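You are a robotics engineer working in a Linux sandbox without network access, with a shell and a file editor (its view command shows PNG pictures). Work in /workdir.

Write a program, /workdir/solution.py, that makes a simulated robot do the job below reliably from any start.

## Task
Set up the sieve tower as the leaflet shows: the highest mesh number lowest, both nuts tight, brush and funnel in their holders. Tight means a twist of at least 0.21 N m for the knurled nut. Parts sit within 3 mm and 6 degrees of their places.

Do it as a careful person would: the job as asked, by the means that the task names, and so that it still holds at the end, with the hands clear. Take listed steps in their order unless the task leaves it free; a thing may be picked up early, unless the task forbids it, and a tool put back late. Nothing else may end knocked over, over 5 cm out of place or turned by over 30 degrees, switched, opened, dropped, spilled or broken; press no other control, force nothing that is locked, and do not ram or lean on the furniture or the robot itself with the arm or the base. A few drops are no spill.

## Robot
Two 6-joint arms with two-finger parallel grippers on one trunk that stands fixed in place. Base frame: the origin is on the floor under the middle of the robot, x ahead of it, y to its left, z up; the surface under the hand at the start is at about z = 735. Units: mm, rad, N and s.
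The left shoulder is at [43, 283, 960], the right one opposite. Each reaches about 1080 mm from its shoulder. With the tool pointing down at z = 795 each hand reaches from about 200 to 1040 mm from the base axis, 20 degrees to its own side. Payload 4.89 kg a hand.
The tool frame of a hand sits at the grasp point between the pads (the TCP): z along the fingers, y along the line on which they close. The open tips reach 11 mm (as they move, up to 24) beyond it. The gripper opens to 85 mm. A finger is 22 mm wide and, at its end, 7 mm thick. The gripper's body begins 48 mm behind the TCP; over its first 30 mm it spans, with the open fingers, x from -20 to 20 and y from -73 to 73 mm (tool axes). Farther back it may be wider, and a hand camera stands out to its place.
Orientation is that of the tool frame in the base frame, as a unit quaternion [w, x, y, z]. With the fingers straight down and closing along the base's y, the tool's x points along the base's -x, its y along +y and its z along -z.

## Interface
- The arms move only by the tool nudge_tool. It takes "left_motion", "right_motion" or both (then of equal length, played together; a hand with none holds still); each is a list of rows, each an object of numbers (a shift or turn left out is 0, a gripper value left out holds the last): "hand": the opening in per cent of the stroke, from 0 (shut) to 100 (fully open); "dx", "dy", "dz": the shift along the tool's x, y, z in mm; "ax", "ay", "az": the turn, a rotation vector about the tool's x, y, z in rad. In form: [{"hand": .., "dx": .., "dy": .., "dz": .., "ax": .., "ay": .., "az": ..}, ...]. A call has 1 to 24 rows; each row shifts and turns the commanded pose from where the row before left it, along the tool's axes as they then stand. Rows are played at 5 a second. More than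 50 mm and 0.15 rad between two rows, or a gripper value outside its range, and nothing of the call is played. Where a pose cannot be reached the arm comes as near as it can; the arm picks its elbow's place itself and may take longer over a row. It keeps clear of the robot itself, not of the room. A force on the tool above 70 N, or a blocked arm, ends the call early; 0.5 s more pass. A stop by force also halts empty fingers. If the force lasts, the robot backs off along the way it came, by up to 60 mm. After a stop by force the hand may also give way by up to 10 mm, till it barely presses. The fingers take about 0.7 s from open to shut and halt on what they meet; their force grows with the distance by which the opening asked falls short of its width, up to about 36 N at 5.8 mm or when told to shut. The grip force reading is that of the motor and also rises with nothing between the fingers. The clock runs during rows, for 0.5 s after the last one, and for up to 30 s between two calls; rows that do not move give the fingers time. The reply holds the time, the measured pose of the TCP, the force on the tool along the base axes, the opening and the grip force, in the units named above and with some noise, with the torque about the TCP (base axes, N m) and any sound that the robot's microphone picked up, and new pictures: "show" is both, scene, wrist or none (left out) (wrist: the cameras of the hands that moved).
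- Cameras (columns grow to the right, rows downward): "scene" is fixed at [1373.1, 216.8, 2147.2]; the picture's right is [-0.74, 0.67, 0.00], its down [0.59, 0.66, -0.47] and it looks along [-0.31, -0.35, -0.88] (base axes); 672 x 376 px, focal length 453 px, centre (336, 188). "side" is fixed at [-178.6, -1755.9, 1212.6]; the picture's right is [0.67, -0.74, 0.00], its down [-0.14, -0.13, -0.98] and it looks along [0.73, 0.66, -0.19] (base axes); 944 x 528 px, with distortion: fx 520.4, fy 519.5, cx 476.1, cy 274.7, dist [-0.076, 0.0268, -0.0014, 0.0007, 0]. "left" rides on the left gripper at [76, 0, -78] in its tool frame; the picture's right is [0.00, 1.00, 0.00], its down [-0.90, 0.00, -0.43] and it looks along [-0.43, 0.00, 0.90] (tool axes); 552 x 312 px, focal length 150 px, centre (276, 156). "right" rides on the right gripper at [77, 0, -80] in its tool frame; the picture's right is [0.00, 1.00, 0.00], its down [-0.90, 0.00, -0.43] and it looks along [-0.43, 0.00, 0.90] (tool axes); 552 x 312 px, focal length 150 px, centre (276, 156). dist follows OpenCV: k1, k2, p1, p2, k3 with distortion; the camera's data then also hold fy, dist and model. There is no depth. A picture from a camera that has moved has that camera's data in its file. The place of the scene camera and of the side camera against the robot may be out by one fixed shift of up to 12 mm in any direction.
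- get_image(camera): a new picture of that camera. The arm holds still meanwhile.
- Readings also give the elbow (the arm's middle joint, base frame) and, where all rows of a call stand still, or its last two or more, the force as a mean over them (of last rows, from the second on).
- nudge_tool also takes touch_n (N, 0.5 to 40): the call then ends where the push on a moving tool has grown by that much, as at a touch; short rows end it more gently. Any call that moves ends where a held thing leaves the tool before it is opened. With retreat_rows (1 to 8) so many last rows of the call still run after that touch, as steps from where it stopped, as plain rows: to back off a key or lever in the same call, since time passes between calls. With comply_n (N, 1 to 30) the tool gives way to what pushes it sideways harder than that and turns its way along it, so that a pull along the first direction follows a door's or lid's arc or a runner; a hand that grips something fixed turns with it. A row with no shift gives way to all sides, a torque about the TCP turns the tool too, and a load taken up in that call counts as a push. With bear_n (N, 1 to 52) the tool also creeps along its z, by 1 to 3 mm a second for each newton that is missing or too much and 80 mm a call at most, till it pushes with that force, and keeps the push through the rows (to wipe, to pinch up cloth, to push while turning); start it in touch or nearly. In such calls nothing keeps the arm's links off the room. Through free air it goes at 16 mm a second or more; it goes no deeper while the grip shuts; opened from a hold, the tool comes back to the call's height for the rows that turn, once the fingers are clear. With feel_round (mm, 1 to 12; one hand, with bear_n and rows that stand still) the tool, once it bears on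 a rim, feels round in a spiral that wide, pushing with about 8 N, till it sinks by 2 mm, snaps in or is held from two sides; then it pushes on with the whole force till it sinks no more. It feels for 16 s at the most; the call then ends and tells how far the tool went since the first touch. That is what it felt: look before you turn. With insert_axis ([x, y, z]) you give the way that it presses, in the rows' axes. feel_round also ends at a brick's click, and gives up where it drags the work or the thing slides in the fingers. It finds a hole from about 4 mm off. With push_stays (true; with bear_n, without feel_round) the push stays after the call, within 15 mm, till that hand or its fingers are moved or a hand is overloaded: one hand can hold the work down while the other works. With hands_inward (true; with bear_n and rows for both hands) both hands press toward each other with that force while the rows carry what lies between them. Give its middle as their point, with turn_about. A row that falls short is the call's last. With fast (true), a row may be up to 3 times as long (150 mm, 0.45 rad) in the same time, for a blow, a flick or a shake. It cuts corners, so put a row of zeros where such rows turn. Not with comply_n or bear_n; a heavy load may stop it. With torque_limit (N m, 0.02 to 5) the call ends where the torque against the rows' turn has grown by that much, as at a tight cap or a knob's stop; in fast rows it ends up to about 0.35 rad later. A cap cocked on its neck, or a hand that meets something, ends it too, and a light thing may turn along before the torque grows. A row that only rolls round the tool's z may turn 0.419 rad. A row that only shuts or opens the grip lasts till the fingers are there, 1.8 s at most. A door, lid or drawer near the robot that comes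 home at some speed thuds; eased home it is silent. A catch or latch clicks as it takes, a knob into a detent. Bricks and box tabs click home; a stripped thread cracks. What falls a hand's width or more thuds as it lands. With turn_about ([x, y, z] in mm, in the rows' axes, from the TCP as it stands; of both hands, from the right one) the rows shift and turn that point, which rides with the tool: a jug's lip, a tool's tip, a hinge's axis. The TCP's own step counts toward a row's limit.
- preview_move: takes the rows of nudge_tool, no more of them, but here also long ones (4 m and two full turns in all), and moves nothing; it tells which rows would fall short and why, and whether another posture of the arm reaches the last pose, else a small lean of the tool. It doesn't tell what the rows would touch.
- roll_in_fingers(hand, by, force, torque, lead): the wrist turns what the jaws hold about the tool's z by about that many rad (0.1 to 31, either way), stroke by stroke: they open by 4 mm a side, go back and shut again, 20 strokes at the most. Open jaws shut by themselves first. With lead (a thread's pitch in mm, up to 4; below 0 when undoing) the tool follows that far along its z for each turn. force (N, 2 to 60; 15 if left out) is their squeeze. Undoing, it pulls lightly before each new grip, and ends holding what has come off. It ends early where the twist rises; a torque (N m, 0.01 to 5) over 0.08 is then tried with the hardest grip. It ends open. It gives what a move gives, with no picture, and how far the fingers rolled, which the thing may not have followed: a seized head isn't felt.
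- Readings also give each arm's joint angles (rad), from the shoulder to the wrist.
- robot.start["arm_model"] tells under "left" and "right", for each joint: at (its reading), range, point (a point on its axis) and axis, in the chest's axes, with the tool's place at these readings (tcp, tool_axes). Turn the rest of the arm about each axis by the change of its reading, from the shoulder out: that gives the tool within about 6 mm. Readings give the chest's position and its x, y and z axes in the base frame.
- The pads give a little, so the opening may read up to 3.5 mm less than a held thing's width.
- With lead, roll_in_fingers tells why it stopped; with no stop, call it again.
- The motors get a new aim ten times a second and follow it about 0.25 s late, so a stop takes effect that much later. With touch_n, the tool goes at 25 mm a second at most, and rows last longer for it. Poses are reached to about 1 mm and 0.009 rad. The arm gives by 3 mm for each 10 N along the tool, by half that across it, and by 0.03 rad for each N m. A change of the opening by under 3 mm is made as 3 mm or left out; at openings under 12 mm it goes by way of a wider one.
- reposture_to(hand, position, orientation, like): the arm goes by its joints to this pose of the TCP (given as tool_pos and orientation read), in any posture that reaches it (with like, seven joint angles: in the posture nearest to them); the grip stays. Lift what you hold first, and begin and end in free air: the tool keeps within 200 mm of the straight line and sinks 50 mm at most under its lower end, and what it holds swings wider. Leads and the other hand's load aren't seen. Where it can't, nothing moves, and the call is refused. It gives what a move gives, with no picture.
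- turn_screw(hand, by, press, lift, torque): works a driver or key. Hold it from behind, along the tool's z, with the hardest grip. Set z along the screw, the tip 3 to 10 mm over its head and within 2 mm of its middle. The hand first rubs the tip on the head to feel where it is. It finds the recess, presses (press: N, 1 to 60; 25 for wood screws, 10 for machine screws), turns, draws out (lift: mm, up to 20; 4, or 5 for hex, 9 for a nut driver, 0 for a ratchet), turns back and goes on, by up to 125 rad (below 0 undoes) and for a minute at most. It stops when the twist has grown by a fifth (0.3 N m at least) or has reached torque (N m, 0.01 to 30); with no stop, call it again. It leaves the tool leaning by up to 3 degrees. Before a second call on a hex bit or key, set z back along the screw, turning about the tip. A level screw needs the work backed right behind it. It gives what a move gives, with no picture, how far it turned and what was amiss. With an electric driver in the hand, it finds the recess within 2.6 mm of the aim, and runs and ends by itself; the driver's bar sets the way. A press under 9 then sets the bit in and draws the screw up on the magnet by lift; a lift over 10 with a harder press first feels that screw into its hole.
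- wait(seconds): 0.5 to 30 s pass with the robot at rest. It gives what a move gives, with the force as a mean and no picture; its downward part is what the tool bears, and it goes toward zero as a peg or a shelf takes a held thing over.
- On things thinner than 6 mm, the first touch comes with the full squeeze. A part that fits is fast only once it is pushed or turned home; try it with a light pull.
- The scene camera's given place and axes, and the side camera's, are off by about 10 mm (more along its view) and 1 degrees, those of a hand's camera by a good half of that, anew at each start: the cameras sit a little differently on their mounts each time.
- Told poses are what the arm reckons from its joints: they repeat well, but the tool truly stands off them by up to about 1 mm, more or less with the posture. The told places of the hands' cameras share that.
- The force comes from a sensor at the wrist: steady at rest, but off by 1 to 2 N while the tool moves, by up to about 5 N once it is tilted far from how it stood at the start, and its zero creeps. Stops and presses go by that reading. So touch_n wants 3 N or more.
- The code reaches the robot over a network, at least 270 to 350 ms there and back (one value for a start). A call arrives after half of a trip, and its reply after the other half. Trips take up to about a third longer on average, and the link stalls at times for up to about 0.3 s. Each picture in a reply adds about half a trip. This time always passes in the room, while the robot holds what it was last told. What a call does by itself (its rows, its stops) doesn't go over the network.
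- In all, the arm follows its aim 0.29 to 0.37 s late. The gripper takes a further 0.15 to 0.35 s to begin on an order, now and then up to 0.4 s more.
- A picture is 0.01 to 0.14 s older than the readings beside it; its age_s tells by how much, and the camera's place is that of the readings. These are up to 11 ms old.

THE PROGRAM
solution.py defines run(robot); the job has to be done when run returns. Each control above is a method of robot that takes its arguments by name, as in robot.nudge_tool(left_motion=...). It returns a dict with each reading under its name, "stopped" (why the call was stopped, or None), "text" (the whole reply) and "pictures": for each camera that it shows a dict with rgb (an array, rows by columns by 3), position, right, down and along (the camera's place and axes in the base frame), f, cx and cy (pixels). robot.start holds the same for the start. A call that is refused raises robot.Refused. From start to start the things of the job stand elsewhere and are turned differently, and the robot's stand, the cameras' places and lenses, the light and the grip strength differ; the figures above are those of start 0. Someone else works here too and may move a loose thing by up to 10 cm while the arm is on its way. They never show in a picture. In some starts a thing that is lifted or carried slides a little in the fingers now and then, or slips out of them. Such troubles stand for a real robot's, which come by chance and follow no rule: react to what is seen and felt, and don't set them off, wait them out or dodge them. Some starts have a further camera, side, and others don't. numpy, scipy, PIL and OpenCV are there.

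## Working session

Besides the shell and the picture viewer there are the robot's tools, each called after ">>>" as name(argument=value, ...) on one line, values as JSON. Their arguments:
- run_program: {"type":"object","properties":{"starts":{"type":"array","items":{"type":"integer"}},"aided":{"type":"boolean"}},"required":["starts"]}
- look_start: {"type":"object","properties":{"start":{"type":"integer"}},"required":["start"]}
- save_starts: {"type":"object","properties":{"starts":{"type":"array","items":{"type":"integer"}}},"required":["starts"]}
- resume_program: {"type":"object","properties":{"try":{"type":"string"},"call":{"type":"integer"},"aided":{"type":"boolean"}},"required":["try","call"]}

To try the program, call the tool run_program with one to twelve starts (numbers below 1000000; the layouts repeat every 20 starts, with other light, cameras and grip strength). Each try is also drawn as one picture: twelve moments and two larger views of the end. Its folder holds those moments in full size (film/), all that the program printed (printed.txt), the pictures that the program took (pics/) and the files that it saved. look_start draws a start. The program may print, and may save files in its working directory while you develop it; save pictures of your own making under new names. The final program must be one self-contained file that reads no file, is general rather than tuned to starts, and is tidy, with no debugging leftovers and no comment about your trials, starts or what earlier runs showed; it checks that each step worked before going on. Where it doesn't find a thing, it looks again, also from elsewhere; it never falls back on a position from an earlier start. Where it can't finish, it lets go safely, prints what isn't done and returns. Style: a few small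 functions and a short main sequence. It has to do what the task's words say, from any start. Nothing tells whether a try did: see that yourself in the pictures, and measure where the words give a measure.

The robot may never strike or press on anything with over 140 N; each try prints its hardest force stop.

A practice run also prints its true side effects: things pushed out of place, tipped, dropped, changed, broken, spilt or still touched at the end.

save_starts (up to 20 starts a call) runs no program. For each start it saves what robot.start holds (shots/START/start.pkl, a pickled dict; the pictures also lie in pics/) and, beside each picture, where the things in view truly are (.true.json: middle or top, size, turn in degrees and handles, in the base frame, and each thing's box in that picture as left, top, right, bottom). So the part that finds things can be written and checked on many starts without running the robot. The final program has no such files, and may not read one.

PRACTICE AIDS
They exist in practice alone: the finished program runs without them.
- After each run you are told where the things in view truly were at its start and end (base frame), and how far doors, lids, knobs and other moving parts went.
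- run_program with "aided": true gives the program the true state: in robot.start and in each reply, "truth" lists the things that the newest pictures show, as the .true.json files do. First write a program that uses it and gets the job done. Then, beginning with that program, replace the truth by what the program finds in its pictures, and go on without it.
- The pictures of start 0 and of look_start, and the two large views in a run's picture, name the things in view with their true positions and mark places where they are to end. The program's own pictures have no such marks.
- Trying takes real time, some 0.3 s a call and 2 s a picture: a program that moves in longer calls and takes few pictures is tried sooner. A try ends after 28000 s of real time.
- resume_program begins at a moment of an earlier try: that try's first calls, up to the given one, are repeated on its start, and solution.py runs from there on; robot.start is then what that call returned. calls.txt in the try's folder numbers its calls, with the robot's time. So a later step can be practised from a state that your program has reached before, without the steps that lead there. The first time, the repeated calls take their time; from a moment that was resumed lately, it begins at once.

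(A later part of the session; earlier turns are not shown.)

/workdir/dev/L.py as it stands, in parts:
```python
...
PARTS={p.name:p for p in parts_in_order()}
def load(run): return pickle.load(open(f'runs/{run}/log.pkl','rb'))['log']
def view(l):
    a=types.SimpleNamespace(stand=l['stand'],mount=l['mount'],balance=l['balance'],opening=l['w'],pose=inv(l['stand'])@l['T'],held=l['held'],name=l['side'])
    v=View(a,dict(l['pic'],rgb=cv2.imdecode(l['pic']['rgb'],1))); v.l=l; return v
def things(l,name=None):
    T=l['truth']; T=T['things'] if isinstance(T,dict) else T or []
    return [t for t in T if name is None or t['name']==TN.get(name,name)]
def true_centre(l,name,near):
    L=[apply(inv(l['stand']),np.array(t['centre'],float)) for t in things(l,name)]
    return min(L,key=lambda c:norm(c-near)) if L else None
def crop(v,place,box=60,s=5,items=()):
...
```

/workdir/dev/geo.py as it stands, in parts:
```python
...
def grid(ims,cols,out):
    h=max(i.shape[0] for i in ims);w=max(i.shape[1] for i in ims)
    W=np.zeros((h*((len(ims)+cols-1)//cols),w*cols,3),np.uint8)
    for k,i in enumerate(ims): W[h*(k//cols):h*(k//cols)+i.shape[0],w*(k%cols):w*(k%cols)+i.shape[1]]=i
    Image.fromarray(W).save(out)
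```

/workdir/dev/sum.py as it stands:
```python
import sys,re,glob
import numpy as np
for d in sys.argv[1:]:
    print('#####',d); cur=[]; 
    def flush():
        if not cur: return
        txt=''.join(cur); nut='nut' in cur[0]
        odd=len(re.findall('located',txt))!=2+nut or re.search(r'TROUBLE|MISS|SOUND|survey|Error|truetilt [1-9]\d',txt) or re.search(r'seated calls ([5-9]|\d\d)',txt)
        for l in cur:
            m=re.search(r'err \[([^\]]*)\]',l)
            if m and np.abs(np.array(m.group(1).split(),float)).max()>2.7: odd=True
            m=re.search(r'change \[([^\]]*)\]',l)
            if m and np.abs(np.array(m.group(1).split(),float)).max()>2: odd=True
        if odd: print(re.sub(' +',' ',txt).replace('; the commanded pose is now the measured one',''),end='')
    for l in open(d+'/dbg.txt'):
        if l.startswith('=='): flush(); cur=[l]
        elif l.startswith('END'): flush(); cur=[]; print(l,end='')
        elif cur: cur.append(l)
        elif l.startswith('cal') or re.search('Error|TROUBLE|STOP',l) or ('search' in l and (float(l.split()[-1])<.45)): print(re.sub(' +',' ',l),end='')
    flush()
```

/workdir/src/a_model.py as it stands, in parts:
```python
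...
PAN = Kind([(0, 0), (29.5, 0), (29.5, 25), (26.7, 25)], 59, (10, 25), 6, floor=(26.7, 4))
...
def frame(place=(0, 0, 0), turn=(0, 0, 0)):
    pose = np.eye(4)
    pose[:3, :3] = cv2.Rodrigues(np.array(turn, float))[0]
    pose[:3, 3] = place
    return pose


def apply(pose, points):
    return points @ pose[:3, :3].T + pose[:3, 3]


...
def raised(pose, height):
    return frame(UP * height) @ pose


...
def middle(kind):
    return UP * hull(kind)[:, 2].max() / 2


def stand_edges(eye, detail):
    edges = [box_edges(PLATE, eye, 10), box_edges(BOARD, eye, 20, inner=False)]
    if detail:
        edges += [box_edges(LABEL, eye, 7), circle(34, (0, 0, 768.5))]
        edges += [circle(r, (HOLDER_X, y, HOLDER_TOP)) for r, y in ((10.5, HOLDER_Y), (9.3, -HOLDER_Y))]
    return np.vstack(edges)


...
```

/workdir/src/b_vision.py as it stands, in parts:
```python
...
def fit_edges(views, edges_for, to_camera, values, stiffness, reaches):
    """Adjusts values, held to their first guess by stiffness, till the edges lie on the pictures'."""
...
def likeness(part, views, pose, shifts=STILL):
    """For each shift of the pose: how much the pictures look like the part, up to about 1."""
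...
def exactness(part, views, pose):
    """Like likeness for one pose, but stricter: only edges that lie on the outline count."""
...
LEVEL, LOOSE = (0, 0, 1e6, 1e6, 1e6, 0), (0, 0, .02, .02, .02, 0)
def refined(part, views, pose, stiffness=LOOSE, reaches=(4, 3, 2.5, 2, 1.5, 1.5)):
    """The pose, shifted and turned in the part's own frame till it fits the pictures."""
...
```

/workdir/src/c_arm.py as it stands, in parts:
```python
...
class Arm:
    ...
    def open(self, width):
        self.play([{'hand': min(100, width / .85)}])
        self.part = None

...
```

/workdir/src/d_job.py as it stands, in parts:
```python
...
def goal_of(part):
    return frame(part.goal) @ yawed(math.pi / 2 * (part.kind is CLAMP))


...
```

```bash
cd /workdir; grep -h -A6 "== catch pan" runs/01[56]*/dbg.txt | grep -v "plan\|picked\|==\|--" | cut -c1-150 | awk 'NR%4!=1'; python3 dev/sum.py runs/016_start13 runs/016_start16 | grep -B3 -A3 "err \[[^]]*[ -][456]\.[0-9]\]" | cut -c1-170 | head -60
```

```text
  hold 30 w 58.5 change [-0.9  0.   0.1 -0.  -0.2 -0. ] err [-1.1  0.4  0.8] truetilt 0 angles [ -0.2  -0.2 -44.8]
  seated calls 1 [-0.3 -0.3  0.9] F [0.1, 0.0, 0.9]
  located [31, 32] left [  0.4  -0.6 776.8] tilt 1 like 0.77 ex 0.73 err [-0.7  0.   1.1] truetilt 0 GOAL
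  hold 30 w 58.9 change [-0.1 -0.   0.3  0.  -0.3  0. ] err [-1.9 -1.3  0.4] truetilt 0 angles [-0.4  0.6 44.7]
  seated calls 1 [ 0.  -0.   0.6] F [0.0, 0.2, 0.3]
  located [31, 32] left [ -0.2  -0.1 776.6] tilt 1 like 0.72 ex 0.73 err [-1.6 -0.7  0.6] truetilt 0 GOAL
  hold 30 w 58.0 change [-0.3 -0.   1.3  0.   0.  -0. ] err [-1.5 -0.8  1.9] truetilt 0 angles [ 0.   0.3 45.1]
  seated calls 1 [-0.5 -0.1  1.9] F [-0.2, -0.2, 1.5]
  located [31, 32] left [ -0.6  -0.  779. ] tilt 1 like 0.65 ex 0.51 err [-1.1 -0.9  3.1] truetilt 0 GOAL
  hold 30 w 58.9 change [-0.3  0.   0.4 -0.  -0.3 -0. ] err [-1.1 -0.1  1.2] truetilt 0 angles [ 0.2 -0.2 44.9]
  seated calls 1 [ 0.3 -0.2  0.9] F [0.0, -0.8, 1.6]
  located [31, 32] left [ -0.2  -0.4 778.6] tilt 1 like 0.65 ex 0.59 err [-1.2 -1.1  3. ] truetilt 0 GOAL
  hold 30 w 58.9 change [ 1.2 -0.  -1.3 -0.   0.3  0. ] err [ 1.8  1.4 -0.2] truetilt 0 angles [-0.1 -0.6 45. ]
   STOP 141 stopped in row 2 (left hand): it sank and bears again, or is held from two sides; the commanded pose is now the measured one
  seated calls 4 [-0.6  3.3 -0.5] F [0.2, -0.8, 0.3]
  hold 30 w 58.8 change [ 0.4 -0.  -0.9 -0.  -0.6 -0. ] err [ 0.9  0.5 -1.1] truetilt 0 angles [ 0.5 -0.  45.1]
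  seated calls 2 [0.6 0.2 2. ] F [-0.6, 0.5, 1.1]
  located [31, 32] left [ -0.8  -0.8 778.9] tilt 1 like 0.66 ex 0.55 err [-0.1 -1.8  2.8] truetilt 0 GOAL
  hold 30 w 58.8 change [-0.1 -0.  -0.3 -0.  -0.7 -0. ] err [-0.7 -0.5 -0.1] truetilt 0 angles [-0.4  0.3 44.9]
  seated calls 1 [-0.4 -0.4  0.3] F [0.5, 0.3, 0.5]
  located [31, 32] left [  0.3  -0.7 776.5] tilt 1 like 0.76 ex 0.74 err [ 0.5 -0.   0.7] truetilt 0 GOAL
  hold 30 w 57.5 change [ 0.   0.   0.3  0.  -0.4  0. ] err [-0.4 -0.9  0.7] truetilt 0 angles [  0.3   0.4 -45.1]
   STOP 142 stopped in row 2 (left hand): it sank and bears again, or is held from two sides; the commanded pose is now the measured one
  seated calls 4 [-0.3  0.4  0.7] F [0.6, -0.4, 1.0]
 located [87, 88] right [-139.4 0.9 752. ] tilt 0 like 0.82 ex 0.67 err [-0.4 0.1 0.4] truetilt 0 
 plan left to [ 0. 0. 913.] angles [ 0. -0. 89.7]
 picked 89 w 23.9 shift [-0.3 0.1 -0. ] err [ 1. -1.2 0.8] truetilt 0
 hold 90 w 23.9 change [-0.2 -0. 1. 0. -0.4 0. ] err [ 0.3 -1.3 5.9] truetilt 0 angles [-0.2 0.2 90.2]
 STOP 685 stopped in row 2 (left hand): it sank and bears again, or is held from two sides
 STOP 687 stopped in row 2 (left hand): it sank and bears again, or is held from two sides
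 seated calls 6 [-2.6 -0.4 3.7] F [-0.2, -0.9, 0.0]
--
 MISS [300, 301] [ 131.5 -365.5 749.2] tilt 94 like 0.21 err [203.5 29.6 -3.4] truetilt 0
 survey 1770
 search right nut [ 129.2 -318.8 747.9] tilt 46 0.31
 MISS [310, 311] [ 145.2 -306.9 747.3] tilt 92 like 0.19 err [217.2 88.2 -5.3] truetilt 0
 survey 1802
 search right nut [ 81.9 18.4 763.3] tilt 90 0.09
 MISS [320, 321] [ 67.4 2.2 760.7] tilt 86 like 0.02 err [ 69.1 72. -180.5] truetilt 0
 survey 1848
 search right nut [ 130.2 -381.3 746.4] tilt 46 0.18
 MISS [330, 331] [ 133.4 -374.3 746.1] tilt 102 like 0.22 err [205.3 20.8 -6.5] truetilt 0
 survey 1886
 search right nut [ 127. -356.4 751.9] tilt 46 0.33
 MISS [340, 341] [ 133.4 -372.5 747.1] tilt 101 like 0.19 err [205.4 22.6 -5.5] truetilt 0
 survey 1918
 search right nut [ 127.2 -317.9 749.9] tilt 45 0.31
 MISS [350, 351] [ 141.7 -317.4 751.7] tilt 91 like 0.35 err [213.7 77.7 -0.9] truetilt 0
--
 MISS [370, 371] [ 66.1 5. 761.2] tilt 91 like 0.02 err [ 66.2 76.1 -180.4] truetilt 0
 survey 2040
 search right nut [ 129. -371.9 746.9] tilt 48 0.29
 MISS [380, 381] [ 141.7 -363.8 748. ] tilt 88 like 0.22 err [213.6 31.3 -4.6] truetilt 0
 survey 2080
 search right nut [ 128. -318.9 749. ] tilt 45 0.32
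 MISS [390, 391] [ 144.4 -310.8 749. ] tilt 93 like 0.28 err [216.3 84.3 -3.6] truetilt 0
--
 MISS [510, 511] [ 51.4 36.8 758.9] tilt 92 like 0.02 err [ 51.5 108. -182.7] truetilt 0
 survey 2600
 search right nut [ 127.8 -319.9 748.7] tilt 44 0.33
 MISS [520, 521] [ 144.3 -312. 747.9] tilt 91 like 0.36 err [216.2 83.1 -4.7] truetilt 0
 survey 2646
 search right nut [ 96.5 -4. 753.5] tilt 0 0.09
 MISS [530, 531] [107.2 11.3 753.5] tilt 0 like 0.01 err [ 108.9 81.1 -187.7] truetilt 0
--
 MISS [620, 621] [ 56.3 -5. 762.5] tilt 34 like 0.03 err [ 56.3 66.1 -179.2] truetilt 0
 survey 3117
 search right nut [ 128.7 -372.7 747.6] tilt 48 0.26
 MISS [630, 631] [ 141.7 -363.6 748.1] tilt 87 like 0.22 err [213.6 31.5 -4.5] truetilt 0
 survey 3155
 search right nut [ 129.8 -317.2 747.1] tilt 45 0.31
 MISS [640, 641] [ 140.1 -321.3 751.5] tilt 90 like 0.36 err [212.1 73.8 -1.1] truetilt 0
--
 located [33, 34] left [-50. 252.2 757. ] tilt 0 like 0.87 ex 0.68 err [-0.3 -0.3 0.2] truetilt 0 
 plan left to [ 0. 0. 783.5] angles [ 0. -0. -0.7]
 picked 35 w 57.1 shift [-0.1 0.1 -0. ] err [-0.4 -0.1 0.2] truetilt 0
 hold 36 w 56.9 change [ 1.3 -0. 1.1 0. -0.2 0. ] err [ 0.6 0.9 -4.9] truetilt 1 angles [ 0.3 -0.7 44.9]
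 seated calls 1 [0.5 0.1 1.2] F [0.4, 0.5, -0.6]
 located [37, 38] left [ -0.1 -0.4 794.2] tilt 1 like 0.83 ex 0.65 err [0.1 0.2 0.4] truetilt 0 GOAL
== sieve 40 call 461 clock 912 real 891
 located [69, 70] left [-49.7 160.2 757. ] tilt 0 like 0.87 ex 0.69 err [ 0.2 -0.3 0.2] truetilt 0 
 plan left to [ 0. 0. 873.5] angles [-0. -0. -0.9]
 picked 71 w 57.1 shift [-0.5 0.1 -0. ] err [-0.3 -0.2 0.2] truetilt 0
 hold 72 w 56.9 change [ 1.3 -0. 1.4 -0. -0.1 -0. ] err [ 0.7 1.3 -4.7] truetilt 0 angles [ 0.1 -0.3 45.7]
```

```bash
cd /workdir; cat > dev/u3.py <<'E'
exec(open('dev/L.py').read())
ims=[]
for run,ns in (('016_start13',(62,63,89,90)),('016_start16',(35,36,71,72))):
    L=load(run)
    for n in ns:
        v=view(L[n]); part=PARTS[L[n]['part']]
        hold=L[n]['held'] if L[n]['tag']=='measure_hold' else L[n+1]['held']
        pose=v.arm.pose@hold; c=apply(pose,middle(part.kind)); t=true_centre(L[n],part.name,c); print(run,n,part.name,t-c,[x['tilt'] for x in things(L[n],part.name)])
        ims.append(crop(v,c,130,3,[(part.kind,pose)]))
grid(ims,4,'v/a.png')
E
OMP_NUM_THREADS=1 python3 dev/u3.py
```

```text
016_start13 62 sieve 80 [ 0.05 -1.75 -0.69] [0]
016_start13 63 sieve 80 [0.23 0.01 6.11] [0]
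016_start13 89 clamp bar [-0.99  0.62 -0.56] [0]
016_start13 90 clamp bar [-0.26  1.06 -4.86] [0]
016_start16 35 sieve 325 [-0.92  0.06  0.11] [0]
016_start16 36 sieve 325 [ 0.26 -0.07  5.99] [1]
016_start16 71 sieve 40 [0.6  0.01 0.19] [0]
016_start16 72 sieve 40 [ 0.13 -0.44  6.09] [0]
```

View /workdir/v/a.png

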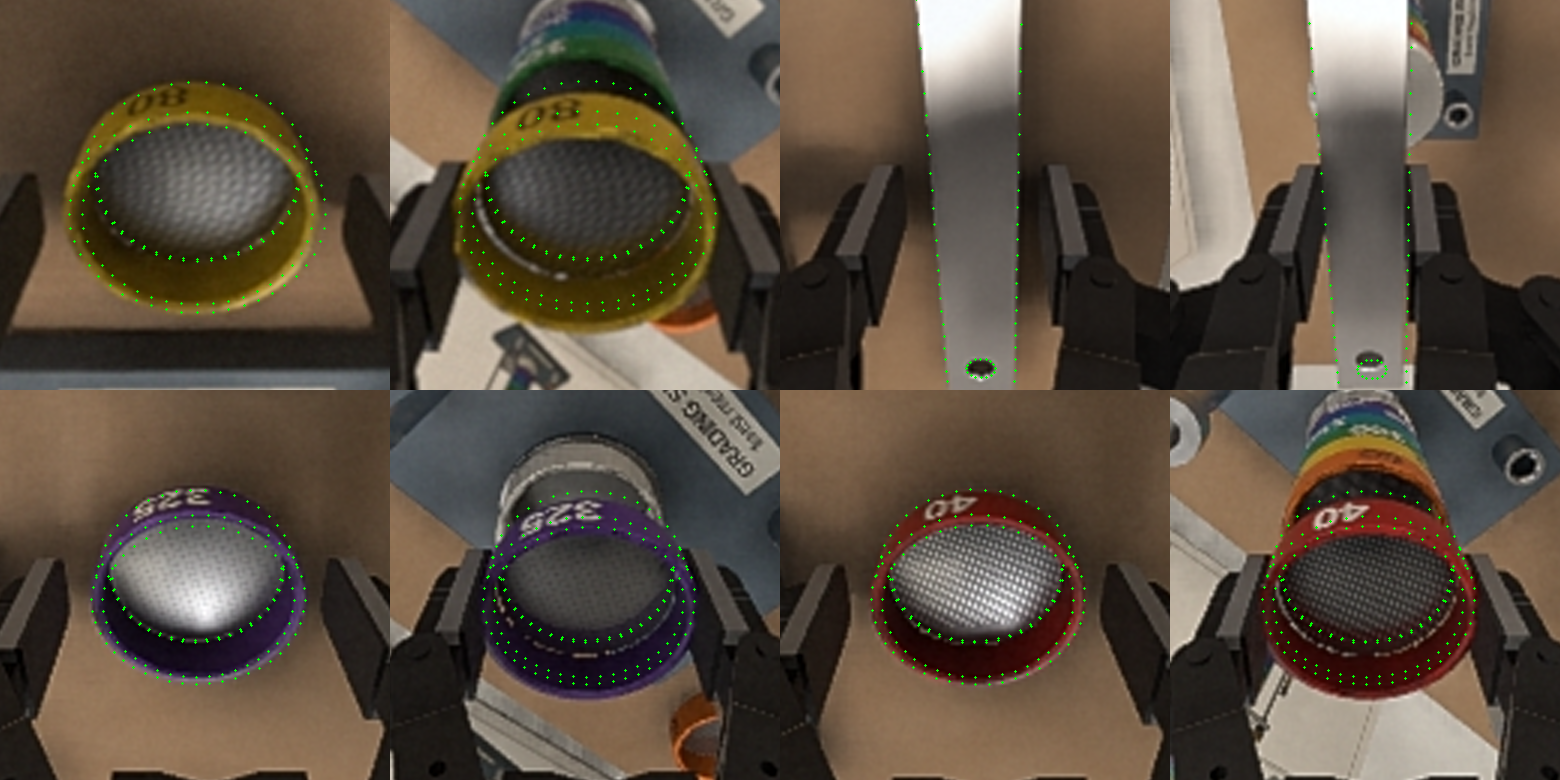

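```bash
cd /workdir; cat > dev/u4.py <<'E'
exec(open('dev/L.py').read())
import glob
def mh(part,v,held):
    a=v.arm; out=[]
    for x,z in itertools.product((0,-4,4),(0,-3,3,-6,6)):
        p=refined(part,[v],a.pose@frame((x,0,z))@held,(.1,1e6,.1,1e6,3,1e6),(3,2,2,1.5,1.5))
        c=middle(part.kind); s=apply(inv(a.pose)@p,c)-apply(held,c)
        out.append((exactness(part,[v],p),s,p))
    return out
for d in sorted(glob.glob('runs/01[56]_*')):
    L=load(d[5:]); n0=0
    for n,l in enumerate(L):
        if l['tag']!='measure_hold': continue
        v=view(l); part=PARTS[l['part']]; pose=v.arm.pose@l['held']; c=apply(pose,middle(part.kind)); t=true_centre(l,part.name,c)
        if t is None: continue
        true=(t-c)@v.arm.pose[:3,:3]; o=mh(part,v,l['held']); b=max(o,key=lambda o:o[0]-.004*norm(o[1])); n0+=1
        if norm(b[1])>2.2 or abs(true[2])>2.2: print(d[5:],n,part.name,'true',true,'best %.2f'%b[0],b[1],'zero %.2f'%o[0][0],o[0][1])
    print(d,n0)
E
OMP_NUM_THREADS=1 python3 dev/u4.py
```

```text
015_start2 90 right buffer true [0.79 0.57 0.44] best 0.48 [-3.74 -0.    5.68] zero 0.36 [-0.17  0.    0.57]
015_start2 127 brush true [ 1.79  0.06 -0.65] best 0.49 [ 3.31 -0.01 -6.8 ] zero 0.40 [ 0.86  0.   -0.44]
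runs/015_start2 16
015_start4 30 catch pan true [-2.1  -0.44  0.08] best 0.50 [-2.87  0.    1.83] zero 0.48 [ 0.22  0.   -0.39]
015_start4 84 clamp bar true [-0.75 -0.48  4.74] best 0.72 [ 0.02 -0.    3.86] zero 0.72 [ 0.05 -0.    3.54]
015_start4 96 left buffer true [0.12 0.05 1.05] best 0.39 [-4.07  0.    5.58] zero 0.36 [-0.19 -0.    0.44]
015_start4 124 brush true [ 1.31 -1.02 -0.85] best 0.50 [ 0.59  0.   -2.8 ] zero 0.48 [-0.09  0.    0.03]
runs/015_start4 16
016_start0 36 sieve 325 true [-0.93  0.22  0.22] best 0.48 [ 2.88  0.01 -5.57] zero 0.45 [-0.25  0.    0.48]
016_start0 42 sieve 200 true [-0.06  0.23  0.01] best 0.54 [ 3.04  0.01 -4.99] zero 0.46 [ 0.64 -0.01  0.11]
016_start0 67 sieve 100 true [-0.85 -0.32  0.22] best 0.47 [ 3.56  0.01 -5.41] zero 0.38 [ 0.84 -0.01 -1.29]
016_start0 79 sieve 60 true [-1.76 -0.02  0.51] best 0.50 [ 0.56  0.   -3.12] zero 0.48 [-0.59 -0.    0.23]
016_start0 103 right buffer true [-0.34  0.35 -0.46] best 0.45 [-3.5  -0.    5.81] zero 0.34 [-0.19 -0.    1.2 ]
016_start0 109 left buffer true [-0.61  0.18 -0.36] best 0.54 [-4.37 -0.    5.38] zero 0.42 [-0.59  0.    0.58]
016_start0 134 funnel true [-0.15  0.09 -1.71] best 0.47 [-3.3  -0.   -0.33] zero 0.35 [-0.48  0.    0.72]
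runs/016_start0 16
016_start11 45 sieve 200 true [-0.96 -0.07  0.05] best 0.49 [ 3.76 -0.   -5.53] zero 0.44 [ 0.41  0.   -0.14]
016_start11 72 sieve 60 true [-1.41  0.75 -0.45] best 0.46 [ 0.33 -0.   -2.69] zero 0.44 [ 0.48  0.   -1.3 ]
016_start11 93 clamp bar true [-0.46 -0.98  3.94] best 0.63 [-0.39  0.    3.89] zero 0.59 [-0.24  0.    2.48]
016_start11 108 left buffer true [-0.9  -0.18  0.04] best 0.36 [-4.6   0.    5.77] zero 0.32 [0.22 0.   0.28]
runs/016_start11 13
016_start13 30 catch pan true [1.01 0.31 1.06] best 0.45 [ 2.86  0.   -1.68] zero 0.43 [-1.08  0.    1.05]
016_start13 63 sieve 80 true [-0.16 -0.14 -6.11] best 0.57 [-0.21  0.   -5.86] zero 0.16 [-0.64  0.   -0.25]
016_start13 90 clamp bar true [-1.07  0.25  4.86] best 0.61 [ 0.28 -0.   -1.65] zero 0.53 [ 0.25  0.   -0.88]
016_start13 99 right buffer true [-0.57  0.45  0.56] best 0.33 [-1.42  0.    2.32] zero 0.32 [-0.15  0.    0.44]
016_start13 108 left buffer true [ 0.65  0.55 -2.32] best 0.39 [-3.93 -0.    2.48] zero 0.30 [-0.71  0.   -0.92]
runs/016_start13 13
016_start14 81 lid true [-0.19  0.9   0.84] best 0.46 [-3.22  0.    2.04] zero 0.31 [ 0.3   0.   -0.18]
016_start14 102 left buffer true [-0.49  0.38 -0.06] best 0.44 [-3.64  0.    3.43] zero 0.37 [-0.35 -0.    0.69]
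runs/016_start14 14
016_start16 30 catch pan true [-0.65 -0.16  0.2 ] best 0.53 [-2.73 -0.    2.44] zero 0.50 [ 0.38 -0.    0.05]
016_start16 36 sieve 325 true [-0.22 -0.26 -5.98] best 0.53 [-0.2   0.   -5.37] zero 0.22 [-1.09 -0.01 -0.14]
016_start16 72 sieve 40 true [ 0.19 -0.42 -6.09] best 0.64 [ 0.59 -0.01 -5.49] zero 0.27 [-1.54 -0.01  0.67]
runs/016_start16 9
016_start7 30 catch pan true [0.38 0.9  0.44] best 0.42 [-2.96  0.    1.61] zero 0.39 [ 0.16  0.   -0.33]
016_start7 48 sieve 150 true [ 1.25 -0.54  0.72] best 0.37 [ 3.02 -0.01 -2.04] zero 0.32 [-0.23 -0.    0.42]
016_start7 87 clamp bar true [-0.73 -1.41  0.07] best 0.39 [-0.43 -0.    6.58] zero 0.33 [-0.8  -0.    0.27]
016_start7 93 right buffer true [-0.8  -0.71 -2.22] best 0.41 [-4.73 -0.    2.33] zero 0.06 [0.14 0.   0.11]
016_start7 119 left nut true [ 0.56  0.55 -0.27] best 0.47 [-3.27  0.    3.58] zero 0.45 [-0.97 -0.01  1.09]
runs/016_start7 14
```

```bash
cd /workdir; cat > dev/u5.py <<'E'
exec(open('dev/L.py').read())
import glob
def refit(views):
    a=views[0].arm; stand=a.stand
    ch=lambda v:frame((v[0],v[1],0),(0,0,v[2]/200))
    v=fit_edges(views,lambda eye:stand_edges(eye,True),lambda view,v:inv(view.pose)@ch(v),np.zeros(3),np.zeros(3),(3,2.5,2,1.5,1.5))
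    return v
for d in ['runs/015_start4','runs/016_start0','runs/016_start13','runs/016_start14','runs/016_start7']:
    L=load(d[5:]); print(d,{t['name'] for t in things(L[3])} if '15_' in d else ''); n=0; b0=None
    while n<min(len(L)-1,135):
        l=L[n]
        if l['tag']=='close_views':
            T=inv(l['stand'])@l['T']
            if abs(T[0,3])<130 and abs(T[1,3])<140 and l['part'] not in('sieve 200','sieve 100','sieve 60'):
                V=[view(l),view(L[n+1])]; r=refit(V)
                B=[t for t in things(l) if 'base' in t['name'] or 'stand' in t['name']]
                print('  ',n,l['part'][:12].ljust(12),l['side'][0],r,B[0]['centre'][:2] if B else '',B[0]['yaw'] if B else '')
            n+=1
        n+=1
E
OMP_NUM_THREADS=1 python3 dev/u5.py | head -120
```

```text
runs/015_start4 {'teal sieve', 'blue sieve', 'powder funnel', 'catch pan', 'red sieve', 'rubber buffer', 'green sieve', 'purple sieve', 'sieve brush', 'knurled nut', 'sieve lid', 'orange sieve', 'yellow sieve', 'clamp bar'}
   31 catch pan    l [-0.32 -0.06  0.07]  
   37 sieve 325    l [-0.32 -0.2  -0.02]  
   49 sieve 150    l [-0.22  0.18  0.03]  
   61 sieve 80     l [-0.26 -0.03 -0.04]  
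   73 sieve 40     l [-0.2   0.01 -0.  ]  
   79 lid          r [-0.02 -0.03  0.16]  
   85 clamp bar    r [ 0.1  -0.23 -0.11]  
   91 right buffer r [-0.15  0.06  0.03]  
   97 left buffer  l [0.08 0.18 0.02]  
   103 right nut    r [-0.11 -0.07  0.05]  
   105 right nut    r [-0.02 -0.04  0.02]  
   111 left nut     l [-0.05  0.05  0.08]  
   113 left nut     l [-0.13  0.13  0.12]  
   119 funnel       r [-0.51  0.19  0.33]  
   125 brush        l [-0.03 -0.01 -0.09]  
runs/016_start0 
   31 catch pan    l [-0.16 -0.23  0.14]  
   37 sieve 325    l [-0.13 -0.15  0.05]  
   49 sieve 150    l [-0.24 -0.08 -0.01]  
   74 sieve 80     l [-0.23  0.02 -0.02]  
   86 sieve 40     l [ 0.03 -0.02  0.07]  
   92 lid          r [-0.16  0.04 -0.22]  
   98 clamp bar    r [-0.03  0.19  0.12]  
   104 right buffer r [ 0.04  0.23 -0.  ]  
   110 left buffer  l [-0.03  0.06 -0.03]  
   119 right nut    r [-0.02  0.17 -0.09]  
   121 right nut    r [-0.09  0.12  0.05]  
   127 left nut     l [-0.13 -0.   -0.03]  
   129 left nut     l [ 0.09 -0.2   0.04]  
runs/016_start13 
   31 catch pan    l [-0.23  0.03 -0.1 ]  
   37 sieve 325    l [-0.14  0.15 -0.02]  
   49 sieve 150    l [-0.29  0.31 -0.08]  
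   64 sieve 80     r [-0.06 -0.14  0.09] [510.0, 98.0] -90.0
   76 sieve 40     l [-0.05  0.13 -0.01]  
   82 lid          r [-0.01 -0.27  0.01]  
   91 clamp bar    l [-0.08  0.27  0.1 ]  
   100 right buffer r [ 0.33 -0.37 -0.05]  
   109 left buffer  l [0.17 0.27 0.03]  
   115 right nut    r [ 0.31 -0.02  0.13]  
   117 right nut    r [ 0.24 -0.08  0.05] [510.0, 98.0] -90.0
   120 right nut    r [-0.25 -1.08  0.32] [510.0, 97.0] -90.0
   130 right nut    l [ 0.45 -0.6   0.33]  
runs/016_start14 
   31 catch pan    l [-0.21  0.02 -0.01]  
   37 sieve 325    l [-0.11 -0.07 -0.08]  
   49 sieve 150    l [-0.15 -0.01  0.01]  
   61 sieve 80     l [-0.03 -0.12 -0.07]  
   73 sieve 40     l [-0.02 -0.02 -0.09]  
   82 lid          r [ 0.02 -0.06  0.08]  
   88 clamp bar    r [0.17 0.05 0.08]  
   97 right buffer r [ 0.08  0.33 -0.01]  
   103 left buffer  l [-0.03  0.24 -0.07]  
   109 right nut    r [0.03 0.28 0.04]  
   111 right nut    r [ 0.28 -0.06  0.19]  
   130 left nut     l [-0.06 -0.23 -0.07]  
   132 left nut     l [0.01 0.03 0.01]  
runs/016_start7 
   31 catch pan    l [-0.04  0.25  0.18]  
   37 sieve 325    l [0.06 0.17 0.2 ]  
   49 sieve 150    l [-0.27  0.08 -0.01]  
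   64 sieve 80     r [-0.35  0.17  0.1 ]  
   76 sieve 40     l [-0.06  0.37  0.04]  
   82 lid          l [ 0.11  0.31 -0.05]  
   88 clamp bar    r [0.06 0.05 0.05]  
   94 right buffer r [-0.22  0.31  0.29]  
   103 left buffer  l [-0.09 -0.07 -0.04]  
   109 right nut    r [ 0.2  -0.04 -0.  ]  
   111 right nut    r [-0.26  0.37 -0.09]  
   120 left nut     l [-0.04  0.21  0.02]  
   122 left nut     l [0.08 0.09 0.03]  
   124 left nut     l [-0.11 -0.04 -0.03]  
   126 left nut     l [-0.19  0.09  0.15]  
   128 left nut     l [ 0.13 -0.24 -0.05]  
   130 left nut     l [-0.06  0.06  0.12]  
   132 left nut     l [ 0.12 -0.11 -0.08]  
   134 left nut     l [-0.16  0.02  0.06]  
```

```bash
cd /workdir
cat > dev/u4.py <<'E'
exec(open('dev/L.py').read())
import glob
def mh(part,v,held):
    a=v.arm; out=[]
    for z in (0,-3,3,-6,6):
        p=refined(part,[v],a.pose@frame((0,0,z))@held,(2,1e6,.1,1e6,3,1e6),(3,2,2,1.5,1.5))
        s=(inv(a.pose)@p-held)[:3,3]
        out.append((exactness(part,[v],p),s,likeness(part,[v],p)[0]))
    return out
for d in sorted(glob.glob('runs/01[56]_*')):
    L=load(d[5:]); n0=0
    for n,l in enumerate(L):
        if l['tag']!='measure_hold': continue
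        v=view(l); part=PARTS[l['part']]; pose=v.arm.pose@l['held']; c=apply(pose,middle(part.kind)); t=true_centre(l,part.name,c)
        if t is None: continue
        true=(t-c)@v.arm.pose[:3,:3]; o=mh(part,v,l['held']); b=max(o,key=lambda o:o[0]); n0+=1
        if norm(b[1])>2.5 or abs(true[2])>2.2: print(d[5:],n,part.name,'true',true,'best %.2f %.2f'%(b[0],b[2]),b[1],'zero %.2f %.2f'%(o[0][0],o[0][2]),o[0][1])
E
OMP_NUM_THREADS=1 python3 dev/u4.py
```

```text
015_start4 84 clamp bar true [-0.75 -0.48  4.74] best 0.72 0.87 [-0.01 -0.    3.86] zero 0.72 0.86 [ 0.03 -0.    3.55]
016_start0 79 sieve 60 true [-1.76 -0.02  0.51] best 0.49 0.75 [ 0.04  0.   -2.71] zero 0.47 0.72 [-0.1  -0.   -0.34]
016_start0 134 funnel true [-0.15  0.09 -1.71] best 0.43 0.50 [-0.16  0.   -3.24] zero 0.32 0.38 [-0.07  0.    0.16]
016_start11 93 clamp bar true [-0.46 -0.98  3.94] best 0.63 0.76 [-0.36  0.    3.8 ] zero 0.56 0.67 [-0.17  0.    2.24]
016_start13 63 sieve 80 true [-0.16 -0.14 -6.11] best 0.57 0.71 [-0.12  0.   -5.97] zero 0.15 0.25 [-0.05  0.   -0.77]
016_start13 90 clamp bar true [-1.07  0.25  4.86] best 0.61 0.60 [ 0.19 -0.   -1.58] zero 0.53 0.60 [ 0.17  0.   -0.81]
016_start13 108 left buffer true [ 0.65  0.55 -2.32] best 0.29 0.27 [-0.09 -0.01 -1.58] zero 0.29 0.27 [-0.09 -0.01 -1.58]
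016_start16 36 sieve 325 true [-0.22 -0.26 -5.98] best 0.53 0.62 [-0.05  0.   -5.52] zero 0.22 0.40 [-0.18 -0.01 -1.42]
016_start16 72 sieve 40 true [ 0.19 -0.42 -6.09] best 0.63 0.69 [ 0.04 -0.01 -5.02] zero 0.23 0.43 [-0.26 -0.01 -1.  ]
016_start7 87 clamp bar true [-0.73 -1.41  0.07] best 0.39 0.42 [-0.44 -0.    6.66] zero 0.25 0.56 [-0.15  0.   -0.38]
016_start7 93 right buffer true [-0.8  -0.71 -2.22] best 0.31 0.22 [ 0.06  0.   -5.52] zero 0.06 0.07 [0.02 0.   0.22]
```

```bash
cd /workdir; grep -h -B2 -A6 "TROUBLE.*left the tool" runs/016*/dbg.txt | grep -v "search" | cut -c1-210 | head -30; cat > dev/u6.py <<'E'
exec(open('dev/L.py').read())
ims=[]
for run in ('016_start0','016_start11','016_start14','015_start4'):
    L=load(run); V=[view(L[31]),view(L[32])]; part=PARTS['catch pan']
    P=[refined(part,V,raised(goal_of(part),h)) for h in (0,4,8,12)]+[refined(part,V,goal_of(part),LEVEL)]
    print(run,[('%.1f %.2f %.2f'%(p[2,3]-763.5,exactness(part,V,p),likeness(part,V,p)[0])) for p in P])
    for v in V: ims.append(crop(v,(0,0,776),80,5,[(PAN,P[-1])]))
grid(ims,4,'v/a.png')
L=load('016_start16'); print([things(l,'clamp bar') for l in L if l['part']=='clamp bar'][0])
E
OMP_NUM_THREADS=1 python3 dev/u6.py
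```

```text
  picked 53 w 58.8 shift [-0.6 -0.7 -0. ] err [-0.3 -0.2  0.1] truetilt 0
   STOP 338 stopped in row 8 (left hand): the held thing left the tool; the commanded pose is now the measured one
  TROUBLE 338 <run_path>.Trouble: stopped in row 8 (left hand): the held thing left the tool; the commanded pose is now the measured one [-63.6 197.9 818.1] w 1.6
  MISS [54, 55] [-53.  180.2 773.6] tilt 85 like 0.01 err [-16.3 -95.7  16.7] truetilt 0
  survey 347
  located [64, 65] left [-37.1 276.4 757. ] tilt 0 like 0.83 ex 0.55 err [-0.4  0.4  0.1] truetilt 0 
  plan left to [  0.    0.  828.5] angles [-0.  -0.  -1.2]
  picked 66 w 58.4 shift [-0.2  0.   0. ] err [-0.6  0.5  0.1] truetilt 0
--
   STOP 835 stopped in row 2 (right hand): the held thing left the tool; the commanded pose is now the measured one
   SOUND 835 ['heard: thud']
  TROUBLE 835 <run_path>.Trouble: stopped in row 2 (right hand): the held thing left the tool; the commanded pose is now the measured one [ -54.1 -195.2  935.2] w 0.0
  located [115, 116] right [ -54.7 -195.1  753.5] tilt 0 like 0.78 ex 0.69 err [ 0.8 -1.   0.4] truetilt 0 
  plan right to [  0. -70. 935.] angles [ 0.  -0.   0.1]
  picked 117 w 26.0 shift [-0.6 -0.2 -0. ] err [ 0.2 -1.2  0.4] truetilt 0
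  hold 118 w 26.0 change [ 0.4 -0.  -0.5  0.   0.1 -0. ] err [ 0.7 -1.4 -0.9] truetilt 0 angles [0.6 0.  0. ]
  seated calls 1 [0.5 0.1 7.2] F [-0.1, 0.5, 1.3]
  located [119, 120] right [ -0.2 -69.9 948.1] tilt 2 like 0.76 ex 0.73 err [-0.4 -0.9 -0.9] truetilt 0 
--
  picked 119 w 26.5 shift [ 0.5 -0.3  0.1] err [ 0.9 -0.1 -1.1] truetilt 0
   STOP 944 stopped in row 2 (right hand): the held thing left the tool; the commanded pose is now the measured one
  TROUBLE 944 <run_path>.Trouble: stopped in row 2 (right hand): the held thing left the tool; the commanded pose is now the measured one [ -1.2 -69.1 997.5] w 0.0
  MISS [120, 121] [  3.2 -54.5 777.1] tilt 91 like 0.04 err [   3.3   16.7 -164.5] truetilt 0
  survey 955
  MISS [130, 131] [ 44.4 -17.3 776.4] tilt 38 like 0.02 err [  46.1   52.5 -164.8] truetilt 0
  survey 996
--
  picked 92 w 18.0 shift [-0.1 -0.1 -0. ] err [-0.6 -0.3  0.3] truetilt 0
   STOP 640 stopped in row 10 (right hand): the held thing left the tool; the commanded pose is now the measured one
  TROUBLE 640 <run_path>.Trouble: stopped in row 10 (right hand): the held thing left the tool; the commanded pose is now the measured one [ -45.3 -185.5  815.4] w 15.1
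016_start0 ['0.3 0.49 0.69', '3.0 0.51 0.65', '6.9 0.41 0.49', '11.1 0.36 0.41', '-0.0 0.45 0.68']
016_start11 ['-0.6 0.55 0.69', '2.6 0.59 0.65', '7.7 0.40 0.44', '11.9 0.33 0.34', '-0.0 0.55 0.69']
016_start14 ['-0.2 0.51 0.69', '2.9 0.55 0.66', '7.3 0.35 0.47', '12.1 0.32 0.38', '-0.0 0.47 0.69']
015_start4 ['0.6 0.73 0.72', '2.3 0.69 0.69', '7.3 0.43 0.43', '10.9 0.36 0.31', '0.0 0.69 0.72']
[{'name': 'clamp bar', 'centre': [306.0, -187.0, 740.0], 'size': [172.0, 24.0, 10.0], 'yaw': -92.0, 'tilt': 0, 'foot_top_z': [735.0, 745.0]}]
```

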